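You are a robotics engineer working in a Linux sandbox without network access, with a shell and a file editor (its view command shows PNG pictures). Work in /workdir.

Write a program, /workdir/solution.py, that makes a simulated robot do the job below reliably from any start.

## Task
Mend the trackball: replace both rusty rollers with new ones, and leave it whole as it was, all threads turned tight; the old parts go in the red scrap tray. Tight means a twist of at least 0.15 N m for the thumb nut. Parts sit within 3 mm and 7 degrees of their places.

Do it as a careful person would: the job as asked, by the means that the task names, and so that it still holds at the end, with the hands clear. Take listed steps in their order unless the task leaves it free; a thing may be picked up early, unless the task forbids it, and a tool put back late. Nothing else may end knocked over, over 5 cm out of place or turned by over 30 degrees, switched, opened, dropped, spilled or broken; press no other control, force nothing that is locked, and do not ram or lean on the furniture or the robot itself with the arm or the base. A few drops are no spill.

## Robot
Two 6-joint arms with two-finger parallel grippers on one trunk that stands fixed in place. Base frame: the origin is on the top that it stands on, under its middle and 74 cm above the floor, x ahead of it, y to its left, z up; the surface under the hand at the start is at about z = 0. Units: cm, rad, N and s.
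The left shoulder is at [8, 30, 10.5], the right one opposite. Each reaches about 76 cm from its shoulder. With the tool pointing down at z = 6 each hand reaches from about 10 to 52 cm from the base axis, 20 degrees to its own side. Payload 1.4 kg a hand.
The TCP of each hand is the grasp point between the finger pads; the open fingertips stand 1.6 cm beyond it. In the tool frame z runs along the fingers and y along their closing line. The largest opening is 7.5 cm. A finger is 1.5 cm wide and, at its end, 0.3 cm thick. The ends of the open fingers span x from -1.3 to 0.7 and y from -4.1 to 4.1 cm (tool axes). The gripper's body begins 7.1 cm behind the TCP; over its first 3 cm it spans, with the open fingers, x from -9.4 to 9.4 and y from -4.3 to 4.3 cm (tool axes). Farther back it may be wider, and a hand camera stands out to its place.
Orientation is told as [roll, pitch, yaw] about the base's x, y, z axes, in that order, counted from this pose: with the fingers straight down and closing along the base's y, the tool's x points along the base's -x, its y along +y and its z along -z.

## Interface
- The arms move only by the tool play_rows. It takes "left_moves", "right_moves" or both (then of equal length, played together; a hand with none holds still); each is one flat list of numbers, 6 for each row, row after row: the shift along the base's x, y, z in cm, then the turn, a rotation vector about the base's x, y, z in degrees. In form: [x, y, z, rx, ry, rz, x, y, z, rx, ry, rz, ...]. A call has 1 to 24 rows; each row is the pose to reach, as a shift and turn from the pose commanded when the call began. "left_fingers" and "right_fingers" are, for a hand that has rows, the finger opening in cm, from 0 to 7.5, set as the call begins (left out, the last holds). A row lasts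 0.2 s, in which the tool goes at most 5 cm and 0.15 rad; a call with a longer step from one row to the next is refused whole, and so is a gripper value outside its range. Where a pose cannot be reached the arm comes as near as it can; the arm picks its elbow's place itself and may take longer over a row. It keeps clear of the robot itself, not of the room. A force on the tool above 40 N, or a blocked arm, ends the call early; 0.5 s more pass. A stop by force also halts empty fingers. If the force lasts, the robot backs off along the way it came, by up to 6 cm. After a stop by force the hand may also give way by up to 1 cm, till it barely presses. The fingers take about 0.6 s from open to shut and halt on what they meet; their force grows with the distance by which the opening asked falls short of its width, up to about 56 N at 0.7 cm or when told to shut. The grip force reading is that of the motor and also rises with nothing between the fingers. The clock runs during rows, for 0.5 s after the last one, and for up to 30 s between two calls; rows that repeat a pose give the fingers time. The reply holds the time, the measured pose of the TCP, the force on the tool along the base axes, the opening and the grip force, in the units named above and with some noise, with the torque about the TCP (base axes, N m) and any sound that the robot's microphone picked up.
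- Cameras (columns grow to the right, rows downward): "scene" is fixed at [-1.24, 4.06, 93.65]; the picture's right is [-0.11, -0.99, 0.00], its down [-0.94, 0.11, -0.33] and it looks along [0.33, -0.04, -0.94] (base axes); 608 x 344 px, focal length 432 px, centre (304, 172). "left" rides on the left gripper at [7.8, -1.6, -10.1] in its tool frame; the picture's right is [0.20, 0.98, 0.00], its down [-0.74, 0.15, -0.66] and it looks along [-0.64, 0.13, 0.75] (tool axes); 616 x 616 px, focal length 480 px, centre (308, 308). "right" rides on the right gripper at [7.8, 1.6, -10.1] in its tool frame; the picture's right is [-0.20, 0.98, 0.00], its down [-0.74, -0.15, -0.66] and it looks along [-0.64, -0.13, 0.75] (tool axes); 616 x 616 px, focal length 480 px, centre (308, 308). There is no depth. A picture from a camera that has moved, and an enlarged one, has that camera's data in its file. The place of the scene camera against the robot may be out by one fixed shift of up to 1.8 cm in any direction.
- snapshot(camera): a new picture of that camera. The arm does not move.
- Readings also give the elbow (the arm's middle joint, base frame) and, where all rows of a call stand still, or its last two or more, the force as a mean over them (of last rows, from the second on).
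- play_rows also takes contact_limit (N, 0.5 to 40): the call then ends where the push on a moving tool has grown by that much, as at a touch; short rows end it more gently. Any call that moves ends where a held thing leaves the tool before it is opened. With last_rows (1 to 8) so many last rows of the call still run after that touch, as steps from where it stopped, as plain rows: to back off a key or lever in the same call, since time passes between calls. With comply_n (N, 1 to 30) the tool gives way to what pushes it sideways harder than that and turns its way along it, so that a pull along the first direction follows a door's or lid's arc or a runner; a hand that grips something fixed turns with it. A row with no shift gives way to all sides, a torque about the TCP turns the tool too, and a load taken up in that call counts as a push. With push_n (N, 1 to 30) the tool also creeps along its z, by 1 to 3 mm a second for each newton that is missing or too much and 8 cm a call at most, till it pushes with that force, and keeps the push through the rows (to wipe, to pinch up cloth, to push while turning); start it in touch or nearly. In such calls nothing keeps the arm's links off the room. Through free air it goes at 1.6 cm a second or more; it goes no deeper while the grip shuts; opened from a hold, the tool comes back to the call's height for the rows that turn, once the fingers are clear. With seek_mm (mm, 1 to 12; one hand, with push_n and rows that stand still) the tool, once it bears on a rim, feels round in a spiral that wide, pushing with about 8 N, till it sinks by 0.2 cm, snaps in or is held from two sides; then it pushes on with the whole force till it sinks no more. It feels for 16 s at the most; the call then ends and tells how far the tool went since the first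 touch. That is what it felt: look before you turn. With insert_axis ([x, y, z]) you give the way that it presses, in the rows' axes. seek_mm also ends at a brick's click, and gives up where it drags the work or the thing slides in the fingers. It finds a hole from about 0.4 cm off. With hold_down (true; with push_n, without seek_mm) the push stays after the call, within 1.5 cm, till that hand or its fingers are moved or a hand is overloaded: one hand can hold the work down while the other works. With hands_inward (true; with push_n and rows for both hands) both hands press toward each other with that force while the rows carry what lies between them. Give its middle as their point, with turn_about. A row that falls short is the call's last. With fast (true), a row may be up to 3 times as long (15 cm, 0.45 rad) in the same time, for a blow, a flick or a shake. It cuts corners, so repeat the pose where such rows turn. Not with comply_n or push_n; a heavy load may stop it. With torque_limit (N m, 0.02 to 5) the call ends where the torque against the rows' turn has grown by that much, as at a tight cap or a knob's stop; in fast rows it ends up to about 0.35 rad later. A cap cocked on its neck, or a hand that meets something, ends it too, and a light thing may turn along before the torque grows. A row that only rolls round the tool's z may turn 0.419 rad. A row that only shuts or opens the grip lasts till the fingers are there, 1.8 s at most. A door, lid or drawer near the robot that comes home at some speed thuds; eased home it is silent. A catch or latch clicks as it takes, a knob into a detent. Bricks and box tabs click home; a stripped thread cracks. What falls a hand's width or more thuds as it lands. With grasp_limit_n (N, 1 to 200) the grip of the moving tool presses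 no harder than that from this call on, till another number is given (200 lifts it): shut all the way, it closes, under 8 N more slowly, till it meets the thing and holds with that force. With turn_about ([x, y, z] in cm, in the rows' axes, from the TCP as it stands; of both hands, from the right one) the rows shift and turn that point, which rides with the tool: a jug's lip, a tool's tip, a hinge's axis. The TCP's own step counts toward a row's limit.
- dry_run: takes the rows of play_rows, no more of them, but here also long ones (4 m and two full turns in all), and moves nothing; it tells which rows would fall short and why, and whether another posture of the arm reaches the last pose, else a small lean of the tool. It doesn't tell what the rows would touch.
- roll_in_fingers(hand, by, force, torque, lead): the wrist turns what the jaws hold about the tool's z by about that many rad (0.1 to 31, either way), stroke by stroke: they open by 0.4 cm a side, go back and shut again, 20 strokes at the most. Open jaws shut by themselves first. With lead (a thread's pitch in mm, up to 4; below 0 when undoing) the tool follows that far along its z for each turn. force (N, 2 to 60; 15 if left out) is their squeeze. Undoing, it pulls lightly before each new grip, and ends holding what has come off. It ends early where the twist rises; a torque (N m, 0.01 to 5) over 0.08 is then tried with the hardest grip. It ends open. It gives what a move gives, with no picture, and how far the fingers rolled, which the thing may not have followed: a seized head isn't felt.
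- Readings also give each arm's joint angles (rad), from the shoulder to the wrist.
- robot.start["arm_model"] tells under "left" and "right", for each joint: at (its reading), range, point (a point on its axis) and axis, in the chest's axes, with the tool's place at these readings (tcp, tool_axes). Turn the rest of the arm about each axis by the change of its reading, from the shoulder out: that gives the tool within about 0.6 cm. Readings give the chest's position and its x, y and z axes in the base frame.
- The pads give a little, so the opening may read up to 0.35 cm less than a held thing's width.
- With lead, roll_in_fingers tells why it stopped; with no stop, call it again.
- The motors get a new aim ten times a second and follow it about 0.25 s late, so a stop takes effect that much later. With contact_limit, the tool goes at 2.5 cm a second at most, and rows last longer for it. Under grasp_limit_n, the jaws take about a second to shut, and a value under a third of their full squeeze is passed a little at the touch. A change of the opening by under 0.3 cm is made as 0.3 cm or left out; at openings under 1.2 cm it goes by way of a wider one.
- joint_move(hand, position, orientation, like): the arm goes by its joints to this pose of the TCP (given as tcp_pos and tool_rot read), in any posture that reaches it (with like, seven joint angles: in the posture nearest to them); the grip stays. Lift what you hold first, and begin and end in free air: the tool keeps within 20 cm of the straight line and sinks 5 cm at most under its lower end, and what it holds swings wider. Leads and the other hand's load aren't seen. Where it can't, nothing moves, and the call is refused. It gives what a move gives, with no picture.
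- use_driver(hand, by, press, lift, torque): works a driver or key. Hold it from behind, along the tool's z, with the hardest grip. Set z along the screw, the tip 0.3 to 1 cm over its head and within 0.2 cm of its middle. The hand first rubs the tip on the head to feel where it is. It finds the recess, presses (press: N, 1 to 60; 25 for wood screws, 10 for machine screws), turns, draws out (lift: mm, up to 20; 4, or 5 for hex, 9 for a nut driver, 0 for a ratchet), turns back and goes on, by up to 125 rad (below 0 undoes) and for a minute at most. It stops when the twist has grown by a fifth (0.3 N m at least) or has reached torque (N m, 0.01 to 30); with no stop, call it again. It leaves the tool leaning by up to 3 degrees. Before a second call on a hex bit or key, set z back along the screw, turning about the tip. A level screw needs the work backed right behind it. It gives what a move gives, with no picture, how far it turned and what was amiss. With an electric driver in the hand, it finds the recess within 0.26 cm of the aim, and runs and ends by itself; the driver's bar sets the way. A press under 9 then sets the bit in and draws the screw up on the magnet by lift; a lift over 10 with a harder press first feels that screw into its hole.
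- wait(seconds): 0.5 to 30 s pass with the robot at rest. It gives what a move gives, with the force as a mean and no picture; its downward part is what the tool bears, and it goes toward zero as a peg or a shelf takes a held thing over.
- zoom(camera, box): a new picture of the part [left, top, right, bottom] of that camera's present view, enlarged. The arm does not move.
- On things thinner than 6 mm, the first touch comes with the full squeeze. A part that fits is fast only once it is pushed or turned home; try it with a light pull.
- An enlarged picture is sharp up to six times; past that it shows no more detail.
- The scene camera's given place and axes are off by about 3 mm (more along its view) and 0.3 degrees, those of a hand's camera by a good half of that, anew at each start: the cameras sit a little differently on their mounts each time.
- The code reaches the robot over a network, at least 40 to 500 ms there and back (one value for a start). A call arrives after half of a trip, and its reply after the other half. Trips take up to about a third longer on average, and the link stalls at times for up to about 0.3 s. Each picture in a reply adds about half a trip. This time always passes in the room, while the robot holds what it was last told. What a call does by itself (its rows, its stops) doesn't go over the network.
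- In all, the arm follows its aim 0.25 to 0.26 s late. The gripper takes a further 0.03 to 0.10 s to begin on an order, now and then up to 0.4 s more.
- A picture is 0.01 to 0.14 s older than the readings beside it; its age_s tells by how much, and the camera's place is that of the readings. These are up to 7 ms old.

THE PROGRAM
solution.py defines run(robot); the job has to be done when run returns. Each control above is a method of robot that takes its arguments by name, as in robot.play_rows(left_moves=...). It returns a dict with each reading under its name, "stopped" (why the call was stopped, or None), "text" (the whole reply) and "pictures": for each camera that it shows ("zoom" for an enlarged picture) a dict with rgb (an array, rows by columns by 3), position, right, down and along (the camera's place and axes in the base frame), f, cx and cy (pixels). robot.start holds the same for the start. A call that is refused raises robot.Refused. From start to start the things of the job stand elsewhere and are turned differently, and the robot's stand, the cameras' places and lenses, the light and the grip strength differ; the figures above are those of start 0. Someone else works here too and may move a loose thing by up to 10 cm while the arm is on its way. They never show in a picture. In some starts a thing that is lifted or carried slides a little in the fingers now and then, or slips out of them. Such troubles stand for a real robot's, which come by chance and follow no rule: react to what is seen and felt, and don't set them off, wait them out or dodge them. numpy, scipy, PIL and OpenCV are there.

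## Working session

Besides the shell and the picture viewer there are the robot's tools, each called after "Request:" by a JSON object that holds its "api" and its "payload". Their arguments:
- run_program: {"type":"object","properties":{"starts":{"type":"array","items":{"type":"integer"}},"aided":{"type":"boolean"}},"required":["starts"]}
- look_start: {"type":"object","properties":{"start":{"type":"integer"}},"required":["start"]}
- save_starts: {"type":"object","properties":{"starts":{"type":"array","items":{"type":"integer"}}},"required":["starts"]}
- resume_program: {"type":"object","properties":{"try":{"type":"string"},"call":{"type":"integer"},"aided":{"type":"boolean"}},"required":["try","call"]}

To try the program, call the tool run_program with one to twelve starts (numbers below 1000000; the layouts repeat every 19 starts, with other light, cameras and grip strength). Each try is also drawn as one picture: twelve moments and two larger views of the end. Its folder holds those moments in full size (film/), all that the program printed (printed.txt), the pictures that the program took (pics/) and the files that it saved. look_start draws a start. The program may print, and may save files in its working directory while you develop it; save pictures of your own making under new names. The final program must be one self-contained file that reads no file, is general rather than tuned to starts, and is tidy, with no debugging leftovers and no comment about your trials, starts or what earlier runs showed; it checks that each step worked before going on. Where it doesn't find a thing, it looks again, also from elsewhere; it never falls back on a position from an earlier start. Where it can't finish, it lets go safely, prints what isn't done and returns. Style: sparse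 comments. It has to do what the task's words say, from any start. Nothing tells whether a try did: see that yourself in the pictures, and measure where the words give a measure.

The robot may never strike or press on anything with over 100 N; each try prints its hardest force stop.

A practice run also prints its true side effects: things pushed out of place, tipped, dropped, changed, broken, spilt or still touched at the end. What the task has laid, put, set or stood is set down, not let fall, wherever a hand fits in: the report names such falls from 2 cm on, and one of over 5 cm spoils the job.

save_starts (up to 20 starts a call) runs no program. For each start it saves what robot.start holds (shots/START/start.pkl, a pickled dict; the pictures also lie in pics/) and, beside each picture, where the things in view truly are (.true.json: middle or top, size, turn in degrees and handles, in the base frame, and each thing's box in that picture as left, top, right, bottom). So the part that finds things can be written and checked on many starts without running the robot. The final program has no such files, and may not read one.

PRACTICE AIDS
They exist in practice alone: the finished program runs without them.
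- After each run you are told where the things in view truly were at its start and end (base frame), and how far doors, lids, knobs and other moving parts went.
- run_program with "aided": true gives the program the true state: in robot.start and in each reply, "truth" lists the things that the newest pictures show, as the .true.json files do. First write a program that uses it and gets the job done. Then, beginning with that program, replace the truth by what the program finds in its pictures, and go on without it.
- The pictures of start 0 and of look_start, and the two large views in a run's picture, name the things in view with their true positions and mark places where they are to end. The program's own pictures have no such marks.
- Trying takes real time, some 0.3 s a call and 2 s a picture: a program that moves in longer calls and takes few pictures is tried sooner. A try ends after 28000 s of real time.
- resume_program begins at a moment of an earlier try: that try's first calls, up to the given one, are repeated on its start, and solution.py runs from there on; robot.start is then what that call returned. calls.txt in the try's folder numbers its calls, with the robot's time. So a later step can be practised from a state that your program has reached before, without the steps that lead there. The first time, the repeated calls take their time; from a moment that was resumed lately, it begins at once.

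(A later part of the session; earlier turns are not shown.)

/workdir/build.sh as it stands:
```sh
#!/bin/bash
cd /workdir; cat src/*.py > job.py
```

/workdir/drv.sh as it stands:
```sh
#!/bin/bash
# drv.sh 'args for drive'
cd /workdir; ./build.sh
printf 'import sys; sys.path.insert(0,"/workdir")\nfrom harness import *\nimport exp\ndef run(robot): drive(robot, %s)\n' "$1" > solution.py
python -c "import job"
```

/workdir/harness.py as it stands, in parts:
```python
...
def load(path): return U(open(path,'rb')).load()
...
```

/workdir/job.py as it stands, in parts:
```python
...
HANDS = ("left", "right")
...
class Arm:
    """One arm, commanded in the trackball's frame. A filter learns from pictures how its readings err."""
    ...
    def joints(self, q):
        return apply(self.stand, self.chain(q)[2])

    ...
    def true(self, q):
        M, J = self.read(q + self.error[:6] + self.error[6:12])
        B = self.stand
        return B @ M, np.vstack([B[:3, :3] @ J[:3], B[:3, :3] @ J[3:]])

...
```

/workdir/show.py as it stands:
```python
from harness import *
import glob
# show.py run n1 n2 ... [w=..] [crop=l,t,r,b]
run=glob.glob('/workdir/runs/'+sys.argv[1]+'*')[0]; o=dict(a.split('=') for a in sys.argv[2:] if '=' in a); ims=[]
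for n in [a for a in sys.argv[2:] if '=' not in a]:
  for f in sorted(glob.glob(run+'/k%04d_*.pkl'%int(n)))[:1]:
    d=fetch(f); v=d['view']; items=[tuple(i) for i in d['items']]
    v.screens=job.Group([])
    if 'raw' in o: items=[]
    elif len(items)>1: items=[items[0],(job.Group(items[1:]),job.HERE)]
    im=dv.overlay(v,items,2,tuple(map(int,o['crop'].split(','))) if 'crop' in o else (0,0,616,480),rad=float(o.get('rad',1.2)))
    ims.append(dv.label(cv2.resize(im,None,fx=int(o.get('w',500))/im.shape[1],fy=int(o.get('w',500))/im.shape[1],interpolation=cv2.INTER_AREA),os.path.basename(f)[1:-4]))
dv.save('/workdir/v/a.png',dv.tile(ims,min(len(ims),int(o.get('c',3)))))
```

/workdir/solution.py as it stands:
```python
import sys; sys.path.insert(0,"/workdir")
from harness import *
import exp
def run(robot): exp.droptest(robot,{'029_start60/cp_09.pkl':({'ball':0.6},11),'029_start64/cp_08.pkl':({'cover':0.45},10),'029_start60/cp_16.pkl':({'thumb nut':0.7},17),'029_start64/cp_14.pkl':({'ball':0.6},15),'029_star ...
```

```bash
cd /workdir; grep -A14 DROP runs/030_start60/trace.txt | cut -c1-200; grep -A10 DROP runs/031_start64/trace.txt | cut -c1-200; grep -A200 DROP runs/032_start60/trace.txt | grep -v settle | cut -c1-200 | head -90
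```

```text
#260 DROP at (6.19 8.01 10.19 y-27 l1)
#262 MISHAP Mishap: the arm was stopped on its way
#262 RECOVER {'keep': True}
#263   load ball None [0.00 0.00 0.00 0.0 0.0 0.0] (8.78 12.33 9.55 y-18) w0.04 case 0.81/54[-0.06 -0.08 0.02 -0.1 0.0 -0.1] ar 0.66/102[-0.06 0.06 0.12 -0.0 -0.1 0.0]
#264    grip (1.24,) (8.59 12.34 10.63 y-18 l2) F[7.7, -2.1, 2.6] T[0.0, 0.12, 0.0] w1.24 g0
#266   travel left (6.02 13.42 12.81 y-20 l4) 2.2s
#267   peer (array([ 8.78, 12.33]), 0) case 0.68/229[0.07 0.02 -0.00 0.0 -0.1 0.0] ar 0.65/148[-0.05 0.04 0.04 -0.0 0.0 0.2]
#267   spot ball None 0.0s
#268   travel left (5.85 13.22 13.08 y54 l4) 3.9s
#269   peer (array([ 8.78, 12.33]), 1.3) case - ar 0.69/290[0.02 -0.05 -0.09 0.0 0.1 -0.4]
#269   spot ball None 0.2s
#270   travel left (5.94 13.43 13.08 y-94 l4) 5.7s
#271   peer (array([ 8.78, 12.33]), -1.3) case 0.69/619[0.06 0.04 0.09 -0.1 -0.2 0.1] ar 0.63/218[-0.01 0.04 0.00 0.0 0.1 0.1]
#271   spot ball ('0.88/0.59', '(-4.17 12.53 4.38 y0)') 0.2s
#272   travel left (-4.04 12.67 9.82 y-60 l0) 3.2s
#196 DROP at (1.53 12.70 12.99 y-0 l1)
#198 MISHAP Mishap: the arm was stopped on its way
#198 RECOVER {'keep': True}
#199   load cover None [0.00 0.00 0.00 0.0 0.0 0.0] (1.14 12.00 5.35 y0) w0.00 case - ar -
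#200    grip (1.2,) (1.25 16.61 13.30 y0 l1) F[-2.7, -0.1, -2.5] T[-0.01, -0.01, -0.06] w1.20 g0
#202   travel left (-1.59 13.05 13.01 y-20 l4) 2.1s
#203   peer (array([ 1.14, 12.  ]), 0) case - ar 0.46/108[0.05 0.03 0.04 0.0 -0.1 -0.1]
#203   spot cover ('0.72/0.84', '(0.72 8.91 0.15 y-10)') 2.0s
#204   travel left (2.83 14.86 11.72 y-9 l10) 5.2s
#205   locate cover 0.71/0.68 [-0.22 0.14 -0.05 -0.1 0.6 0.2] (0.50 9.05 0.10 y-10)  case - ar -
#206    settle z9.00 [-0.01 0.05 0.06] -> [-0.01 0.05 0.06 -0.1 0.0 0.1] n0 F[-0.6, -0.8, 1.8] T[0.07, 0.05, -0.01] w2.40 g0
#526 DROP at (-6.75 6.79 10.27 y33 l1)
#527 !! play_rows None heard: thud
#528 MISHAP Mishap: the arm was stopped on its way
#528 RECOVER {'keep': True}
#529   load thumb nut None [0.00 0.00 0.00 0.0 0.0 0.0] (-6.07 6.22 8.49 y43) w0.00 case 0.66/257[0.03 -0.03 0.00 -0.0 -0.0 0.2] ar 0.71/367[0.02 0.03 -0.01 -0.0 -0.0 -0.2]
#530    grip (1.2,) (-6.28 6.02 10.24 y43 l1) F[-0.7, 1.4, -1.4] T[0.02, 0.0, 0.01] w1.20 g0
#532   travel left (-8.41 8.23 13.13 y-41 l4) 3.7s
#533   peer (array([-6.07,  6.22]), 0) case 0.60/259[-0.00 0.01 0.01 -0.0 0.0 0.1] ar 0.68/303[-0.00 0.01 -0.01 0.1 -0.1 0.1]
#533   spot thumb nut None 0.6s
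#534   travel left (-8.38 8.10 13.26 y34 l4) 4.3s
#535   peer (array([-6.07,  6.22]), 1.3) case 0.63/267[-0.11 -0.13 0.01 -0.2 0.1 -0.2] ar 0.67/383[0.02 0.01 -0.02 0.1 -0.1 -0.2]
#535   spot thumb nut ('0.72/0.75', '(-9.04 15.12 1.33 y-0)') 0.9s
#536   travel left (-9.13 15.28 7.48 y60 l2) 4.2s
#537   locate thumb nut 0.69/0.76 [-0.04 0.02 -0.01 -0.9 0.5 0.0] (-9.09 15.12 1.39 y-0)  case - ar 0.70/108[-0.04 -0.07 0.03 -0.1 0.0 -0.3]
#539   locate thumb nut 0.63/0.75 [-0.05 -0.07 -0.12 -2.7 0.9 -0.0] (-9.16 15.00 1.38 y-0)  case - ar -
#542   locate thumb nut 0.63/0.75 [0.04 0.05 -0.08 -2.2 0.6 -0.0] (-9.14 15.00 1.37 y-0)  case - ar -
#545    grip (0, 30) (-9.25 14.88 3.20 y60 l0) F[1.8, -1.9, 0.1] T[0.07, -0.01, 0.04] w2.32 g28
#548   load thumb nut 0.44/0.58 [-0.07 0.04 0.07 -0.2 2.7 0.0] (-8.97 15.03 3.90 y60) w2.32 case - ar 0.78/46[-0.03 -0.02 -0.00 -0.0 0.0 -0.2]
#549   travel left (-5.18 4.65 11.11 y68 l3) 3.2s
#550   load thumb nut 0.47/0.58 [-0.00 0.00 0.00 -0.0 0.0 0.0] (-4.92 4.97 9.21 y68) w2.32 case 0.64/244[0.03 0.01 0.01 -0.0 -0.1 0.1] ar 0.70/182[0.01 0.00 0.01 -0.1 0.1 0.1]
#554   load thumb nut 0.48/0.58 [-0.00 0.00 0.00 -0.0 -0.0 0.0] (-4.89 5.01 7.52 y68) w2.32 case 0.59/211[0.01 0.00 -0.04 0.0 0.0 0.0] ar 0.70/151[-0.00 -0.01 0.02 -0.0 0.0 0.0]
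#563   load thumb nut 0.49/0.58 [-0.00 0.00 0.00 -0.0 -0.0 0.0] (-4.90 5.05 7.23 y68) w2.32 case 0.59/199[0.04 0.03 0.01 0.0 -0.1 0.1] ar 0.72/150[-0.00 -0.00 0.01 -0.0 0.1 0.0]
#573    wind -3.79 [0.01 -0.01 0.05 0.2 -0.1 0.2] F[3.2, -4.2, 0.3] T[-0.05, -0.01, 0.05] w2.32 g28
#575    stud [-0.26  0.03  2.02] (-4.63 5.33 8.77 y-150 l3) F[-2.6, 1.1, -2.2] T[0.0, -0.11, 0.04] w2.32 g28
#577    stud [-0.26  0.01  2.44] (-4.68 5.22 9.22 y-150 l2) F[2.1, -1.1, 0.0] T[0.03, 0.02, -0.02] w2.32 g27
#580    stud [-0.24 -0.02  3.02] (-4.63 5.30 9.76 y-150 l2) F[-0.5, 0.5, -2.8] T[-0.03, -0.04, 0.04] w2.32 g27
#583   load thumb nut 0.53/0.58 [-0.23 0.02 0.22 0.5 8.2 -0.0] (-5.01 5.07 10.08 y-151) w2.32 case 0.62/334[-0.06 -0.16 0.01 -0.2 0.0 -0.2] ar 0.68/249[-0.00 -0.00 0.01 0.1 -0.1 -0.0]
#585   travel left (-5.10 4.31 11.40 y68 l11) 8.4s
#586   load thumb nut 0.50/0.58 [0.01 0.01 -0.01 0.1 -0.3 -0.0] (-4.83 4.94 9.40 y68) w2.32 case 0.60/260[-0.08 -0.13 0.00 -0.2 0.1 -0.1] ar 0.74/197[-0.00 -0.00 0.01 -0.0 0.1 0.0]
#592   load thumb nut 0.50/0.58 [0.00 0.01 -0.00 0.1 -0.1 -0.0] (-4.75 5.02 7.62 y68) w2.32 case 0.55/216[0.06 -0.00 0.02 -0.0 -0.1 0.1] ar 0.76/182[-0.00 0.00 0.01 -0.1 0.1 0.1]
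#596   load thumb nut 0.49/0.59 [0.00 0.00 0.00 0.0 -0.3 -0.0] (-4.85 4.96 7.03 y68) w2.32 case 0.58/214[0.00 -0.03 -0.01 -0.0 -0.0 -0.0] ar 0.74/189[0.00 -0.00 0.01 0.0 -0.0 -0.1]
#610    wind -3.80 [-0.18 -0.08 -0.06 -0.1 0.2 -0.3] F[-4.3, 1.8, -1.2] T[-0.06, 0.0, 0.12] w2.32 g28
#612    stud [-0.51 -0.14  2.48] (-4.11 5.48 9.07 y-149 l10) F[-1.4, 0.5, -1.8] T[-0.04, -0.03, -0.04] w2.32 g28
#615    stud [-0.4  -0.01  2.92] (-4.17 5.60 9.55 y-149 l10) F[-0.3, -0.1, -1.2] T[-0.04, -0.03, -0.01] w2.32 g27
#617    stud [-0.39  0.02  3.28] (-4.16 5.65 9.90 y-149 l10) F[-1.1, 1.0, -2.3] T[-0.05, -0.02, -0.02] w2.32 g28
#620   load thumb nut 0.56/0.60 [-0.10 0.02 0.12 -0.2 -2.7 0.0] (-4.98 5.06 10.28 y-150) w2.32 case 0.65/343[-0.02 -0.14 0.05 -0.2 -0.1 -0.2] ar 0.70/261[-0.00 0.00 0.01 0.0 -0.0 0.0]
#622   travel left (-5.33 4.39 11.50 y68 l7) 8.4s
#623   load thumb nut 0.56/0.60 [-0.11 0.05 0.14 -0.4 -1.6 0.1] (-5.09 5.22 9.19 y68) w2.32 case 0.59/265[-0.09 -0.10 -0.03 -0.1 0.1 -0.1] ar 0.73/200[-0.00 -0.00 0.01 -0.0 0.0 -0.0]
#631   load thumb nut 0.61/0.60 [-0.10 0.03 0.11 -0.3 -2.5 0.0] (-4.94 5.24 7.50 y68) w2.32 case 0.50/210[0.06 0.04 0.06 -0.0 -0.1 0.1] ar 0.75/167[-0.00 -0.00 0.01 -0.1 0.1 0.1]
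#636   load thumb nut 0.63/0.60 [-0.09 0.00 0.05 -0.1 -9.4 0.1] (-4.94 5.19 6.90 y68) w2.32 case 0.53/208[0.01 0.02 -0.03 0.0 0.0 0.0] ar 0.74/152[-0.00 -0.01 0.01 -0.0 0.0 0.0]
#647    wind -3.80 [0.12 0.09 -0.08 -0.0 -0.3 0.1] F[1.6, -2.8, 1.6] T[0.07, 0.01, 0.08] w2.32 g27
#649    stud [-0.83  0.5   2.21] (-4.77 5.59 9.14 y-150 l6) F[-2.7, 3.9, -2.9] T[-0.02, -0.13, -0.05] w2.32 g27
#651    stud [-0.9   0.38  2.63] (-4.70 5.53 9.52 y-150 l6) F[-1.8, 3.0, -1.4] T[0.0, -0.08, -0.03] w2.32 g28
#653    stud [-0.91  0.36  2.95] (-4.70 5.53 9.84 y-150 l6) F[1.6, -1.0, -1.2] T[0.0, -0.1, -0.01] w2.32 g28
#656   load thumb nut 0.62/0.60 [-0.01 -0.00 0.00 -0.0 -0.4 0.0] (-5.27 5.42 9.65 y-150) w2.32 case 0.59/348[-0.01 0.02 -0.04 0.1 0.1 0.1] ar 0.67/227[0.00 0.00 0.00 0.0 -0.0 -0.0]
#658   travel left (-5.17 4.25 11.81 y68 l7) 8.1s
#659   load thumb nut 0.64/0.60 [-0.01 0.00 0.01 0.0 -0.2 0.0] (-5.03 4.83 9.16 y68) w2.32 case 0.70/184[-0.06 -0.01 0.00 -0.0 0.1 -0.1] ar 0.71/130[-0.01 -0.00 0.02 0.1 -0.1 -0.1]
#665   load thumb nut 0.66/0.60 [-0.01 0.00 0.01 0.0 -0.1 0.0] (-4.92 5.06 7.49 y68) w2.32 case 0.63/163[0.08 0.10 -0.01 0.1 -0.1 0.2] ar 0.73/124[-0.00 -0.00 0.01 -0.0 0.0 0.0]
#668   load thumb nut 0.64/0.60 [-0.01 0.00 0.01 0.0 -0.1 0.0] (-5.03 4.88 7.08 y68) w2.32 case 0.64/166[-0.06 -0.05 -0.01 -0.0 0.1 -0.1] ar 0.70/118[-0.00 -0.00 0.01 0.0 -0.0 -0.0]
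#681    wind -3.79 [0.04 -0.00 -0.06 0.0 -0.3 0.5] F[3.6, -5.2, 2.3] T[0.02, 0.06, 0.05] w2.32 g26
#683    stud [-0.74  0.25  2.55] (-4.64 5.48 9.42 y-149 l7) F[1.1, -1.9, -1.8] T[-0.02, -0.04, 0.01] w2.32 g27
#685    stud [-0.78  0.24  2.93] (-4.65 5.46 9.80 y-149 l7) F[-1.7, 2.5, -3.6] T[-0.02, -0.08, 0.04] w2.32 g27
#687    stud [-0.83  0.17  3.29] (-4.63 5.38 10.18 y-149 l7) F[-2.9, 3.3, -3.6] T[-0.08, -0.03, -0.01] w2.32 g27
#690   load thumb nut 0.70/0.61 [-0.02 -0.02 -0.10 -0.2 -6.8 0.0] (-5.14 5.15 10.05 y-150) w2.32 case 0.60/348[-0.09 -0.06 -0.07 0.0 0.2 -0.1] ar 0.69/232[0.00 -0.00 0.00 0.1 -0.0 -0.0]
#690 MISHAP Mishap: a nut does not catch its thread
#690 RECOVER {'keep': True}
#691   load thumb nut 0.69/0.61 [-0.00 0.00 -0.00 0.0 -0.2 0.0] (-5.13 5.10 10.08 y-150) w2.32 case 0.60/334[0.00 -0.04 0.01 -0.0 -0.0 0.0] ar 0.69/239[0.00 0.00 -0.00 0.0 -0.0 -0.0]
#692 MISHAP Mishap: a place is out of the arm's reach
#692 RECOVER {'keep': False}
#693   load thumb nut 0.70/0.61 [-0.00 -0.00 -0.00 -0.0 -0.2 0.0] (-5.14 5.11 10.07 y-150) w2.32 case 0.59/333[0.01 0.03 0.01 -0.0 -0.0 0.1] ar 0.68/239[0.00 0.00 -0.00 0.0 -0.0 -0.0]
#696   travel left (-6.26 12.18 6.50 y-29 l14) 7.7s
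#698    grip (3.5199999999999996,) (-6.27 12.36 4.72 y-29 l14) F[0.5, 1.3, 1.6] T[-0.03, 0.0, 0.07] w3.52 g0
#700   travel left (-8.76 13.66 12.87 y-32 l4) 2.4s
#701   peer (array([-6.09, 12.12]), 0) case 0.62/333[0.06 0.13 -0.01 0.2 -0.1 0.2] ar 0.68/85[-0.02 0.02 0.03 0.0 0.0 -0.0]
#701   spot thumb nut ('0.77/0.72', '(5.35 -12.39 2.06 y0)') 0.6s
#702   travel left (-11.75 30.61 14.96 y-2 l2) 5.3s
#703   travel right (5.42 -13.27 8.29 y-90 l19) 4.4s
#704   spot thumb nut None 1.0s
#704   locate thumb nut None None (5.35 -12.39 2.06 y0)  case 0.59/90[-0.05 -0.06 0.03 -0.0 -0.0 -0.3] ar 0.70/225[0.05 -0.04 0.26 0.1 -0.5 0.1]
#704 MISHAP Mishap: a thumb nut is not where it was
#704 RECOVER {'keep': True}
#705    grip (4.88,) (5.46 -13.49 8.59 y-90 l19) F[-3.7, -0.7, -1.1] T[0.01, -0.04, -0.04] w4.88 g0
#708   travel right (2.79 -13.90 12.92 y30 l6) 7.5s
#709   peer (array([  5.35, -12.39]), 0) case 0.63/212[0.09 0.07 0.18 0.2 -0.3 -0.1] ar 0.79/49[-0.04 -0.04 0.05 -0.0 -0.1 -0.0]
#709   spot thumb nut None 1.1s
#710   travel right (2.82 -14.00 12.63 y104 l4) 4.8s
#711   peer (array([  5.35, -12.39]), 1.3) case 0.71/305[0.05 0.10 0.08 0.2 -0.2 -0.1] ar 0.67/147[0.00 -0.00 0.02 -0.0 -0.1 0.0]
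#711   spot thumb nut None 0.7s
#712   travel right (2.75 -13.86 13.06 y-45 l4) 6.3s
#713   peer (array([  5.35, -12.39]), -1.3) case - ar 0.76/208[0.00 0.12 0.18 0.2 -0.3 0.1]
#713   spot thumb nut ('0.71/0.77', '(12.38 -30.67 2.05 y0)') 0.7s
#714   travel right (12.05 -31.57 7.93 y-90 l17) 4.6s
#715   spot thumb nut None 0.8s
#715   locate thumb nut None None (12.38 -30.67 2.05 y0)  case - ar -
#715 MISHAP Mishap: a thumb nut is not where it was
#715 RECOVER {'keep': True}
#716    grip (4.88,) (12.10 -31.56 7.92 y-90 l17) F[-0.4, 0.2, -1.0] T[-0.05, -0.06, -0.02] w4.88 g0
#719   travel right (9.37 -30.75 12.63 y3 l7) 6.4s
#720   peer (array([ 12.38, -30.67]), 0) case - ar -
#720   spot thumb nut None 0.8s
```

```bash
cd /workdir; python show.py 032_start60 535 539 542 548 550 554 583 690 701 w=420 c=3 raw=1
```

```text
(no output)
```

View /workdir/v/a.png

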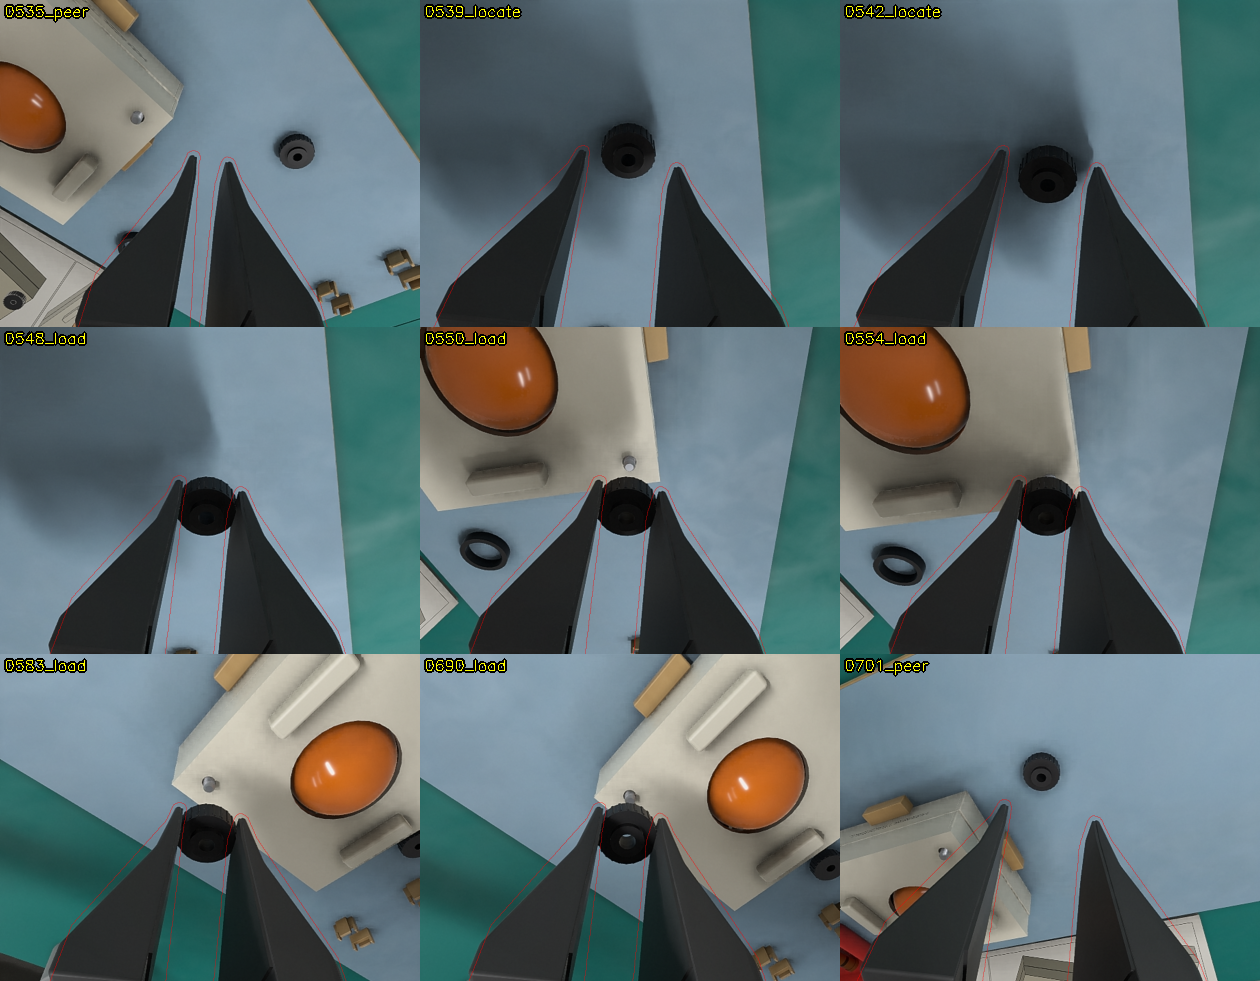

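```bash
cd /workdir; ./drv.sh ""; python - <<'E'
import sys; sys.path.insert(0,'/workdir')
from harness import *
from job import *
st=pickle.load(open('shots/0/start.pkl','rb'))
class R: start=st
for h in HANDS:
    a=Arm(R,h); print(h,a.parked,a.true(a.parked)[0][:3,3],a.joints(a.parked)[2])
E
du -sh runs; df -h /workdir | tail -1
```

```text
left [-0.4  -0.06  1.79  1.42  1.57 -0.4 ] [25. 40. 15.] [ 6.28 30.15 36.84]
right [-0.13 -0.13  1.85  1.42  1.57 -0.13] [ 25. -33.  15.] [  4.5  -29.78  36.66]
5.7G	runs
/dev/vda        252G  7.5G   74G  10% /
```

Request:
{"api": "run_program", "payload": {"starts": [72,76,77,78,79,80,81,82,83,84,85]}}

```text
start 72: the program ran to its end; ended at 1232 s after 726 calls; force stops 0; side effects: none; picture: runs/033_start72/film.png
truly, at the start (base frame, cm): new roller middle [32.9, 18.6, 2.4], turned -33.0 degrees; new roller middle [11.6, 8.2, 1.1], turned -146.0 degrees; ball middle [31.3, 7.6, 4.9], turned -90.0 degrees; trackball cover middle [31.3, 7.6, 5.7], turned -90.0 degrees; thumb nut middle [26.3, 12.6, 6.9], turned -90.0 degrees; thumb nut middle [36.3, 2.6, 6.9], turned -90.0 degrees; red scrap tray top [39.8, -15.4, 1.8], turned 90.0 degrees; scrap tray middle [39.8, -15.4, 2.7], turned -90.0 degrees; trackball base middle [31.3, 7.6, 4.2], turned -90.0 degrees; trackball project board middle [31.3, 7.6, 1.6], turned -90.0 degrees; trackball leaflet middle [56.9, 8.9, 13.3], turned -90.0 degrees; patch lead middle [20.5, 57.5, 0.3]; phono plug middle [29.8, 66.5, 0.6], turned -90.0 degrees; patch lead middle [20.5, 64.4, 0.3]
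truly, at the end (base frame, cm): new roller middle [30.7, 10.9, 3.6], turned 179.0 degrees; new roller middle [34.7, 6.8, 3.6], turned -91.0 degrees; ball middle [31.4, 7.6, 4.9], turned -89.0 degrees; trackball cover middle [31.4, 7.5, 5.7], turned -91.0 degrees; thumb nut middle [26.4, 12.6, 6.9], turned 81.0 degrees; thumb nut middle [36.3, 2.5, 6.9], turned 79.0 degrees; rusty roller middle [39.8, -18.6, 2.9], turned 179.0 degrees; rusty roller middle [40.0, -12.6, 2.9], turned 178.0 degrees; red scrap tray top [39.8, -15.4, 1.8], turned 90.0 degrees; patch lead middle [20.5, 57.5, 0.3]; monitor plug middle [30.1, 59.5, 0.6], turned -90.0 degrees; scrap tray middle [39.8, -15.4, 2.7], turned -90.0 degrees; trackball base middle [31.3, 7.6, 4.2], turned -91.0 degrees; trackball project board middle [31.3, 7.6, 1.6], turned -90.0 degrees; trackball leaflet middle [56.9, 8.9, 13.3], turned -90.0 degrees
end step 19 calls 726 sim 1231 wall 1970 cpu 116

start 76: the program ran to its end; ended at 1373 s after 892 calls; force stops 0; side effects: none; picture: runs/033_start76/film.png
truly, at the start (base frame, cm): new roller middle [26.2, 14.1, 2.4], turned 5.0 degrees; new roller middle [34.4, -24.6, 2.4], turned -56.0 degrees; ball middle [36.3, 2.6, 4.9], turned -90.0 degrees; trackball cover middle [36.3, 2.6, 5.7], turned -90.0 degrees; thumb nut middle [31.3, 7.6, 6.9], turned -90.0 degrees; thumb nut middle [41.3, -2.4, 6.9], turned -90.0 degrees; red scrap tray top [22.2, -24.5, 1.8], turned 132.0 degrees; scrap tray middle [22.2, -24.5, 2.7], turned -48.0 degrees; trackball base middle [36.3, 2.6, 4.2], turned -90.0 degrees; trackball project board middle [36.3, 2.6, 1.6], turned -90.0 degrees; trackball leaflet middle [61.3, 2.6, 13.3], turned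 -90.0 degrees
truly, at the end (base frame, cm): new roller middle [35.7, 5.9, 3.6], turned 179.0 degrees; new roller middle [39.6, 1.8, 3.6], turned -91.0 degrees; ball middle [36.3, 2.6, 4.9], turned -91.0 degrees; trackball cover middle [36.3, 2.5, 5.7], turned -91.0 degrees; thumb nut middle [31.4, 7.7, 6.9], turned 29.0 degrees; thumb nut middle [41.2, -2.5, 6.9], turned 72.0 degrees; rusty roller middle [24.1, -26.7, 2.9], turned -139.0 degrees; rusty roller middle [23.2, -23.9, 2.9], turned -137.0 degrees; red scrap tray top [22.2, -24.5, 1.8], turned 132.0 degrees; scrap tray middle [22.2, -24.5, 2.7], turned -48.0 degrees; trackball base middle [36.3, 2.6, 4.2], turned -91.0 degrees; trackball project board middle [36.3, 2.6, 1.6], turned -90.0 degrees
#477 Mishap: a cover does not sit right
#700 Mishap: the hand was stopped on its way down
end step 19 calls 892 sim 1373 wall 2306 cpu 123

start 77: the program ran to its end; ended at 1167 s after 739 calls; force stops 0; side effects: none; picture: runs/033_start77/film.png
truly, at the start (base frame, cm): new roller middle [21.3, -19.5, 2.5], turned -147.0 degrees; new roller middle [19.0, 0.2, 2.4], turned -11.0 degrees; ball middle [31.3, 7.6, 4.9], turned -90.0 degrees; trackball cover middle [31.3, 7.6, 5.7], turned -90.0 degrees; thumb nut middle [26.3, 12.6, 6.9], turned -90.0 degrees; thumb nut middle [36.3, 2.6, 6.9], turned -90.0 degrees; red scrap tray top [39.8, -15.4, 1.8], turned 90.0 degrees; scrap tray middle [39.8, -15.4, 2.7], turned -90.0 degrees; trackball base middle [31.3, 7.6, 4.2], turned -90.0 degrees; trackball project board middle [31.3, 7.6, 1.6], turned -90.0 degrees; trackball leaflet middle [57.1, 9.7, 13.3], turned -90.0 degrees; monitor plug middle [30.1, 55.3, 0.6], turned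 -90.0 degrees; monitor plug middle [30.1, 59.5, 0.6], turned -90.0 degrees; patch lead middle [20.5, 57.5, 0.3]; phono plug middle [29.8, 62.3, 0.6], turned -90.0 degrees; patch lead middle [20.5, 64.4, 0.3]
truly, at the end (base frame, cm): new roller middle [30.7, 11.0, 3.6], turned -180.0 degrees; ball middle [31.4, 7.7, 4.9], turned -91.0 degrees; trackball cover middle [31.4, 7.6, 5.7], turned -90.0 degrees; thumb nut middle [26.4, 12.6, 6.9], turned 68.0 degrees; thumb nut middle [36.4, 2.6, 6.9], turned 64.0 degrees; rusty roller middle [40.1, -18.8, 2.9], turned -178.0 degrees; rusty roller middle [40.1, -12.9, 2.9], turned -179.0 degrees; red scrap tray top [39.8, -15.4, 1.8], turned 90.0 degrees; scrap tray middle [39.8, -15.4, 2.7], turned -90.0 degrees; phono plug middle [29.8, 62.3, 0.6], turned -90.0 degrees; patch lead middle [20.5, 64.4, 0.3]; trackball base middle [31.4, 7.6, 4.2], turned -90.0 degrees; trackball project board middle [31.3, 7.6, 1.6], turned -90.0 degrees; trackball leaflet middle [57.1, 9.7, 13.3], turned -90.0 degrees
end step 19 calls 739 sim 1167 wall 1923 cpu 103

start 78: the program ran to its end; ended at 1063 s after 780 calls; force stops 0; side effects: none; picture: runs/033_start78/film.png
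truly, at the start (base frame, cm): new roller middle [41.2, 2.3, 2.4], turned 99.0 degrees; new roller middle [9.3, -5.4, 1.1], turned -143.0 degrees; ball middle [31.3, 7.6, 4.9], turned -90.0 degrees; trackball cover middle [31.3, 7.6, 5.7], turned -90.0 degrees; thumb nut middle [26.3, 12.6, 6.9], turned -90.0 degrees; thumb nut middle [36.3, 2.6, 6.9], turned -90.0 degrees; red scrap tray top [39.8, -15.4, 1.8], turned 90.0 degrees; scrap tray middle [39.8, -15.4, 2.7], turned -90.0 degrees; trackball base middle [31.3, 7.6, 4.2], turned -90.0 degrees; trackball project board middle [31.3, 7.6, 1.6], turned -90.0 degrees; trackball leaflet middle [56.8, 6.5, 13.3], turned -91.0 degrees; patch lead middle [20.5, 57.5, 0.3]; phono plug middle [29.8, 66.5, 0.6], turned -90.0 degrees; patch lead middle [20.5, 64.4, 0.3]
truly, at the end (base frame, cm): new roller middle [30.7, 11.0, 3.6], turned 179.0 degrees; new roller middle [34.7, 6.9, 3.6], turned -91.0 degrees; ball middle [31.3, 7.6, 4.9], turned -93.0 degrees; trackball cover middle [31.4, 7.7, 5.7], turned -91.0 degrees; thumb nut middle [26.4, 12.7, 6.9], turned 70.0 degrees; thumb nut middle [36.2, 2.5, 6.9], turned 71.0 degrees; rusty roller middle [39.9, -18.8, 2.9], turned 180.0 degrees; rusty roller middle [40.0, -12.8, 2.9], turned 180.0 degrees; red scrap tray top [39.8, -15.6, 1.8], turned 90.0 degrees; monitor plug middle [30.1, 55.3, 0.6], turned -90.0 degrees; patch lead middle [20.5, 57.5, 0.3]; monitor plug middle [30.1, 59.5, 0.6], turned -90.0 degrees; scrap tray middle [39.8, -15.6, 2.7], turned -90.0 degrees; phono plug middle [29.8, 62.3, 0.6], turned -90.0 degrees; phono plug middle [29.8, 66.5, 0.6], turned -90.0 degrees; trackball base middle [31.3, 7.6, 4.2], turned -91.0 degrees
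#277 Mishap: the arm was stopped on its way
end step 19 calls 780 sim 1063 wall 1740 cpu 112

start 79: the program ran to its end; ended at 1151 s after 778 calls; force stops 0; side effects: none; picture: runs/033_start79/film.png
truly, at the start (base frame, cm): new roller middle [23.8, 1.6, 2.4], turned 78.0 degrees; new roller middle [25.5, -26.7, 2.4], turned -58.0 degrees; ball middle [36.3, 2.6, 4.9], turned -90.0 degrees; trackball cover middle [36.3, 2.6, 5.7], turned -90.0 degrees; thumb nut middle [31.3, 7.6, 6.9], turned -90.0 degrees; thumb nut middle [41.3, -2.4, 6.9], turned -90.0 degrees; red scrap tray top [44.8, -20.4, 1.8], turned 90.0 degrees; scrap tray middle [44.8, -20.4, 2.7], turned -90.0 degrees; trackball base middle [36.3, 2.6, 4.2], turned -90.0 degrees; trackball project board middle [36.3, 2.6, 1.6], turned -90.0 degrees; trackball leaflet middle [62.4, 3.5, 13.3], turned -91.0 degrees
truly, at the end (base frame, cm): ball middle [36.3, 2.6, 4.9], turned -90.0 degrees; trackball cover middle [36.3, 2.6, 5.7], turned -90.0 degrees; thumb nut middle [31.3, 7.6, 6.9], turned 62.0 degrees; thumb nut middle [41.2, -2.4, 6.9], turned -102.0 degrees; rusty roller middle [44.7, -23.7, 2.9], turned -179.0 degrees; rusty roller middle [44.9, -17.4, 2.9], turned 179.0 degrees; red scrap tray top [44.8, -20.4, 1.8], turned 90.0 degrees; scrap tray middle [44.8, -20.4, 2.7], turned -90.0 degrees; trackball base middle [36.3, 2.6, 4.2], turned -90.0 degrees; trackball project board middle [36.3, 2.6, 1.6], turned -90.0 degrees
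end step 19 calls 778 sim 1151 wall 1944 cpu 97

start 80: the program ran to its end; ended at 966 s after 732 calls; force stops 0; side effects: none; picture: runs/033_start80/film.png
truly, at the start (base frame, cm): new roller middle [17.3, -8.7, 2.4], turned -104.0 degrees; new roller middle [29.4, -2.6, 2.4], turned -148.0 degrees; ball middle [31.3, 7.6, 4.9], turned -90.0 degrees; trackball cover middle [31.3, 7.6, 5.7], turned -90.0 degrees; thumb nut middle [26.3, 12.6, 6.9], turned -90.0 degrees; thumb nut middle [36.3, 2.6, 6.9], turned -90.0 degrees; red scrap tray top [38.2, -14.6, 1.8], turned 99.0 degrees; scrap tray middle [38.2, -14.6, 2.7], turned -81.0 degrees; trackball base middle [31.3, 7.6, 4.2], turned -90.0 degrees; trackball project board middle [31.3, 7.6, 1.6], turned -90.0 degrees; trackball leaflet middle [57.0, 8.5, 13.3], turned -90.0 degrees; monitor plug middle [30.1, 55.3, 0.6], turned -90.0 degrees; monitor plug middle [30.1, 59.5, 0.6], turned -90.0 degrees; patch lead middle [20.5, 57.5, 0.3]; phono plug middle [29.8, 62.3, 0.6], turned -90.0 degrees; phono plug middle [29.8, 66.5, 0.6], turned -90.0 degrees
truly, at the end (base frame, cm): new roller middle [34.7, 6.9, 3.6], turned -90.0 degrees; new roller middle [30.7, 11.0, 3.6], turned 180.0 degrees; ball middle [31.4, 7.7, 4.9], turned -92.0 degrees; trackball cover middle [31.4, 7.7, 5.7], turned -90.0 degrees; thumb nut middle [26.4, 12.7, 6.9], turned 74.0 degrees; thumb nut middle [36.3, 2.6, 6.9], turned 109.0 degrees; rusty roller middle [38.8, -17.7, 2.9], turned -170.0 degrees; rusty roller middle [37.8, -12.0, 2.8], turned -171.0 degrees; red scrap tray top [38.2, -14.6, 1.8], turned 99.0 degrees; patch lead middle [20.5, 57.5, 0.3]; monitor plug middle [30.1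, 59.5, 0.6], turned -90.0 degrees; scrap tray middle [38.2, -14.6, 2.7], turned -81.0 degrees; phono plug middle [29.8, 62.3, 0.6], turned -90.0 degrees; patch lead middle [20.5, 64.4, 0.3]; phono plug middle [29.8, 66.5, 0.6], turned -90.0 degrees; trackball base middle [31.3, 7.6, 4.2], turned -90.0 degrees
end step 19 calls 732 sim 966 wall 1672 cpu 103

start 81: the program ran to its end; ended at 1338 s after 812 calls; force stops 0; side effects: none; picture: runs/033_start81/film.png
truly, at the start (base frame, cm): new roller middle [41.6, -3.9, 2.4], turned 112.0 degrees; new roller middle [34.8, -13.5, 2.5], turned 94.0 degrees; ball middle [31.3, -2.4, 4.9], turned -90.0 degrees; trackball cover middle [31.3, -2.4, 5.7], turned -90.0 degrees; thumb nut middle [26.3, 2.6, 6.9], turned -90.0 degrees; thumb nut middle [36.3, -7.4, 6.9], turned -90.0 degrees; red scrap tray top [39.8, -25.4, 1.8], turned 90.0 degrees; scrap tray middle [39.8, -25.4, 2.7], turned -90.0 degrees; trackball base middle [31.3, -2.4, 4.2], turned -90.0 degrees; trackball project board middle [31.3, -2.4, 1.6], turned -90.0 degrees; trackball leaflet middle [56.3, -2.4, 13.3], turned -90.0 degrees
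truly, at the end (base frame, cm): new roller middle [34.6, -3.2, 3.6], turned -91.0 degrees; new roller middle [30.6, 0.9, 3.6], turned 179.0 degrees; ball middle [31.3, -2.4, 4.9], turned -134.0 degrees; trackball cover middle [31.2, -2.3, 5.7], turned -91.0 degrees; thumb nut middle [26.4, 2.7, 6.9], turned 3.0 degrees; thumb nut middle [36.2, -7.5, 6.9], turned 67.0 degrees; rusty roller middle [39.8, -27.4, 2.9], turned 174.0 degrees; rusty roller middle [39.8, -22.7, 2.9], turned 180.0 degrees; red scrap tray top [39.8, -25.5, 1.8], turned 90.0 degrees; scrap tray middle [39.8, -25.5, 2.7], turned -90.0 degrees; trackball base middle [31.3, -2.4, 4.2], turned -91.0 degrees; trackball project board middle [31.3, -2.4, 1.6], turned -90.0 degrees; trackball leaflet middle [56.3, -2.4, 13.3], turned -90.0 degrees
end step 19 calls 812 sim 1338 wall 2214 cpu 111

start 82: the program ran to its end; ended at 937 s after 654 calls; force stops 0; side effects: none; picture: runs/033_start82/film.png
truly, at the start (base frame, cm): new roller middle [18.9, 14.4, 2.4], turned 143.0 degrees; new roller middle [24.6, -14.8, 2.5], turned -76.0 degrees; ball middle [31.3, 7.6, 4.9], turned -90.0 degrees; trackball cover middle [31.3, 7.6, 5.7], turned -90.0 degrees; thumb nut middle [26.3, 12.6, 6.9], turned -90.0 degrees; thumb nut middle [36.3, 2.6, 6.9], turned -90.0 degrees; red scrap tray top [39.8, -15.4, 1.8], turned 90.0 degrees; scrap tray middle [39.8, -15.4, 2.7], turned -90.0 degrees; trackball base middle [31.3, 7.6, 4.2], turned -90.0 degrees; trackball project board middle [31.3, 7.6, 1.6], turned -90.0 degrees; trackball leaflet middle [56.7, 8.5, 13.3], turned -90.0 degrees; monitor plug middle [30.1, 55.3, 0.6], turned -90.0 degrees; monitor plug middle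 [30.1, 59.5, 0.6], turned -90.0 degrees; patch lead middle [20.5, 57.5, 0.3]; phono plug middle [29.8, 62.3, 0.6], turned -90.0 degrees; phono plug middle [29.8, 66.5, 0.6], turned -90.0 degrees
truly, at the end (base frame, cm): new roller middle [30.5, 10.9, 3.6], turned 180.0 degrees; new roller middle [34.6, 6.9, 3.6], turned -91.0 degrees; ball middle [31.3, 7.6, 4.9], turned -43.0 degrees; trackball cover middle [31.2, 7.5, 5.7], turned -90.0 degrees; thumb nut middle [26.3, 12.6, 6.9], turned 67.0 degrees; thumb nut middle [36.3, 2.6, 6.9], turned -26.0 degrees; rusty roller middle [39.8, -18.5, 2.8], turned 180.0 degrees; rusty roller middle [39.9, -13.0, 2.9], turned -179.0 degrees; red scrap tray top [39.8, -15.4, 1.8], turned 90.0 degrees; patch lead middle [20.5, 57.5, 0.3]; monitor plug middle [30.1, 59.5, 0.6], turned -90.0 degrees; scrap tray middle [39.8, -15.4, 2.7], turned -90.0 degrees; phono plug middle [29.8, 62.3, 0.6], turned -90.0 degrees; patch lead middle [20.5, 64.4, 0.3]; phono plug middle [29.8, 66.5, 0.6], turned -90.0 degrees; trackball base middle [31.3, 7.6, 4.2], turned -90.0 degrees
end step 19 calls 654 sim 937 wall 1646 cpu 110

start 83: the program ran to its end; ended at 1909 s after 1281 calls; force stops 0; side effects: none; picture: runs/033_start83/film.png
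truly, at the start (base frame, cm): new roller middle [18.7, 6.8, 2.4], turned 152.0 degrees; new roller middle [21.2, 14.5, 2.4], turned 106.0 degrees; ball middle [31.3, 7.6, 4.9], turned -90.0 degrees; trackball cover middle [31.3, 7.6, 5.7], turned -90.0 degrees; thumb nut middle [26.3, 12.6, 6.9], turned -90.0 degrees; thumb nut middle [36.3, 2.6, 6.9], turned -90.0 degrees; red scrap tray top [39.8, -15.4, 1.8], turned 90.0 degrees; scrap tray middle [39.8, -15.4, 2.7], turned -90.0 degrees; trackball base middle [31.3, 7.6, 4.2], turned -90.0 degrees; trackball project board middle [31.3, 7.6, 1.6], turned -90.0 degrees; trackball leaflet middle [57.2, 6.4, 13.3], turned -89.0 degrees; patch lead middle [20.5, 57.5, 0.3]; phono plug middle [29.8, 62.3, 0.6], turned -90.0 degrees; phono plug middle [29.8, 66.5, 0.6], turned -90.0 degrees; patch lead middle [20.5, 64.4, 0.3]
truly, at the end (base frame, cm): new roller middle [34.6, 6.9, 3.6], turned -92.0 degrees; ball middle [31.3, 7.6, 4.9], turned -91.0 degrees; trackball cover middle [31.3, 7.6, 5.7], turned -91.0 degrees; thumb nut middle [26.3, 12.7, 6.9], turned 45.0 degrees; thumb nut middle [36.2, 2.5, 6.9], turned -96.0 degrees; rusty roller middle [39.9, -18.4, 2.9], turned -180.0 degrees; rusty roller middle [39.9, -12.6, 2.9], turned -180.0 degrees; red scrap tray top [39.8, -15.4, 1.8], turned 90.0 degrees; scrap tray middle [39.8, -15.4, 2.7], turned -90.0 degrees; trackball base middle [31.3, 7.6, 4.2], turned -91.0 degrees; trackball project board middle [31.3, 7.6, 1.6], turned -90.0 degrees
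#595 Mishap: the hand was stopped on its way down
#597 Mishap: a place is out of the arm's reach
#599 Mishap: a place is out of the arm's reach
#774 Mishap: a nut does not catch its thread
#919 Mishap: a nut does not catch its thread
#1101 Mishap: a nut does not catch its thread
end step 19 calls 1281 sim 1909 wall 2914 cpu 156

start 84: the program ran to its end; ended at 938 s after 692 calls; force stops 0; side effects: none; picture: runs/033_start84/film.png
truly, at the start (base frame, cm): new roller middle [18.4, -20.9, 2.4], turned -141.0 degrees; new roller middle [18.3, 6.4, 2.4], turned -130.0 degrees; ball middle [31.3, 7.6, 4.9], turned -90.0 degrees; trackball cover middle [31.3, 7.6, 5.7], turned -90.0 degrees; thumb nut middle [26.3, 12.6, 6.9], turned -90.0 degrees; thumb nut middle [36.3, 2.6, 6.9], turned -90.0 degrees; red scrap tray top [38.0, -13.7, 1.8], turned 101.0 degrees; scrap tray middle [38.0, -13.7, 2.7], turned -79.0 degrees; trackball base middle [31.3, 7.6, 4.2], turned -90.0 degrees; trackball project board middle [31.3, 7.6, 1.6], turned -90.0 degrees; trackball leaflet middle [57.1, 4.4, 13.3], turned -90.0 degrees
truly, at the end (base frame, cm): new roller middle [30.6, 10.9, 3.6], turned 180.0 degrees; new roller middle [34.6, 6.8, 3.6], turned -91.0 degrees; ball middle [31.3, 7.6, 4.9], turned -88.0 degrees; trackball cover middle [31.3, 7.6, 5.7], turned -90.0 degrees; thumb nut middle [26.3, 12.6, 6.9], turned 76.0 degrees; thumb nut middle [36.2, 2.5, 6.9], turned 81.0 degrees; rusty roller middle [38.5, -16.7, 2.9], turned -167.0 degrees; rusty roller middle [37.5, -11.0, 2.8], turned -169.0 degrees; red scrap tray top [38.0, -13.7, 1.8], turned 101.0 degrees; scrap tray middle [38.0, -13.7, 2.7], turned -79.0 degrees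; trackball base middle [31.3, 7.6, 4.2], turned -90.0 degrees; trackball project board middle [31.3, 7.6, 1.6], turned -90.0 degrees
end step 19 calls 692 sim 938 wall 1577 cpu 101

start 85: the program ran to its end; ended at 1050 s after 776 calls; force stops 0; side effects: none; picture: runs/033_start85/film.png
truly, at the start (base frame, cm): new roller middle [24.2, -10.1, 2.5], turned -133.0 degrees; new roller middle [17.2, 11.8, 2.2], turned -162.0 degrees; ball middle [31.3, 7.6, 4.9], turned -90.0 degrees; trackball cover middle [31.3, 7.6, 5.7], turned -90.0 degrees; thumb nut middle [26.3, 12.6, 6.9], turned -90.0 degrees; thumb nut middle [36.3, 2.6, 6.9], turned -90.0 degrees; red scrap tray top [39.8, -15.4, 1.8], turned 90.0 degrees; scrap tray middle [39.8, -15.4, 2.7], turned -90.0 degrees; trackball base middle [31.3, 7.6, 4.2], turned -90.0 degrees; trackball project board middle [31.3, 7.6, 1.6], turned -90.0 degrees; trackball leaflet middle [56.3, 7.6, 13.3], turned -90.0 degrees
truly, at the end (base frame, cm): ball middle [31.4, 7.6, 4.9], turned -91.0 degrees; trackball cover middle [31.4, 7.5, 5.7], turned -90.0 degrees; thumb nut middle [26.4, 12.6, 6.9], turned 64.0 degrees; thumb nut middle [36.3, 2.5, 6.9], turned -37.0 degrees; rusty roller middle [39.8, -18.7, 2.9], turned -180.0 degrees; rusty roller middle [40.0, -12.9, 2.9], turned 179.0 degrees; red scrap tray top [39.8, -15.4, 1.8], turned 90.0 degrees; scrap tray middle [39.8, -15.4, 2.7], turned -90.0 degrees; trackball base middle [31.3, 7.6, 4.2], turned -90.0 degrees; trackball project board middle [31.3, 7.6, 1.6], turned -90.0 degrees
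#340 Mishap: no hand can get at a new roller
end step 19 calls 776 sim 1050 wall 1866 cpu 113
```

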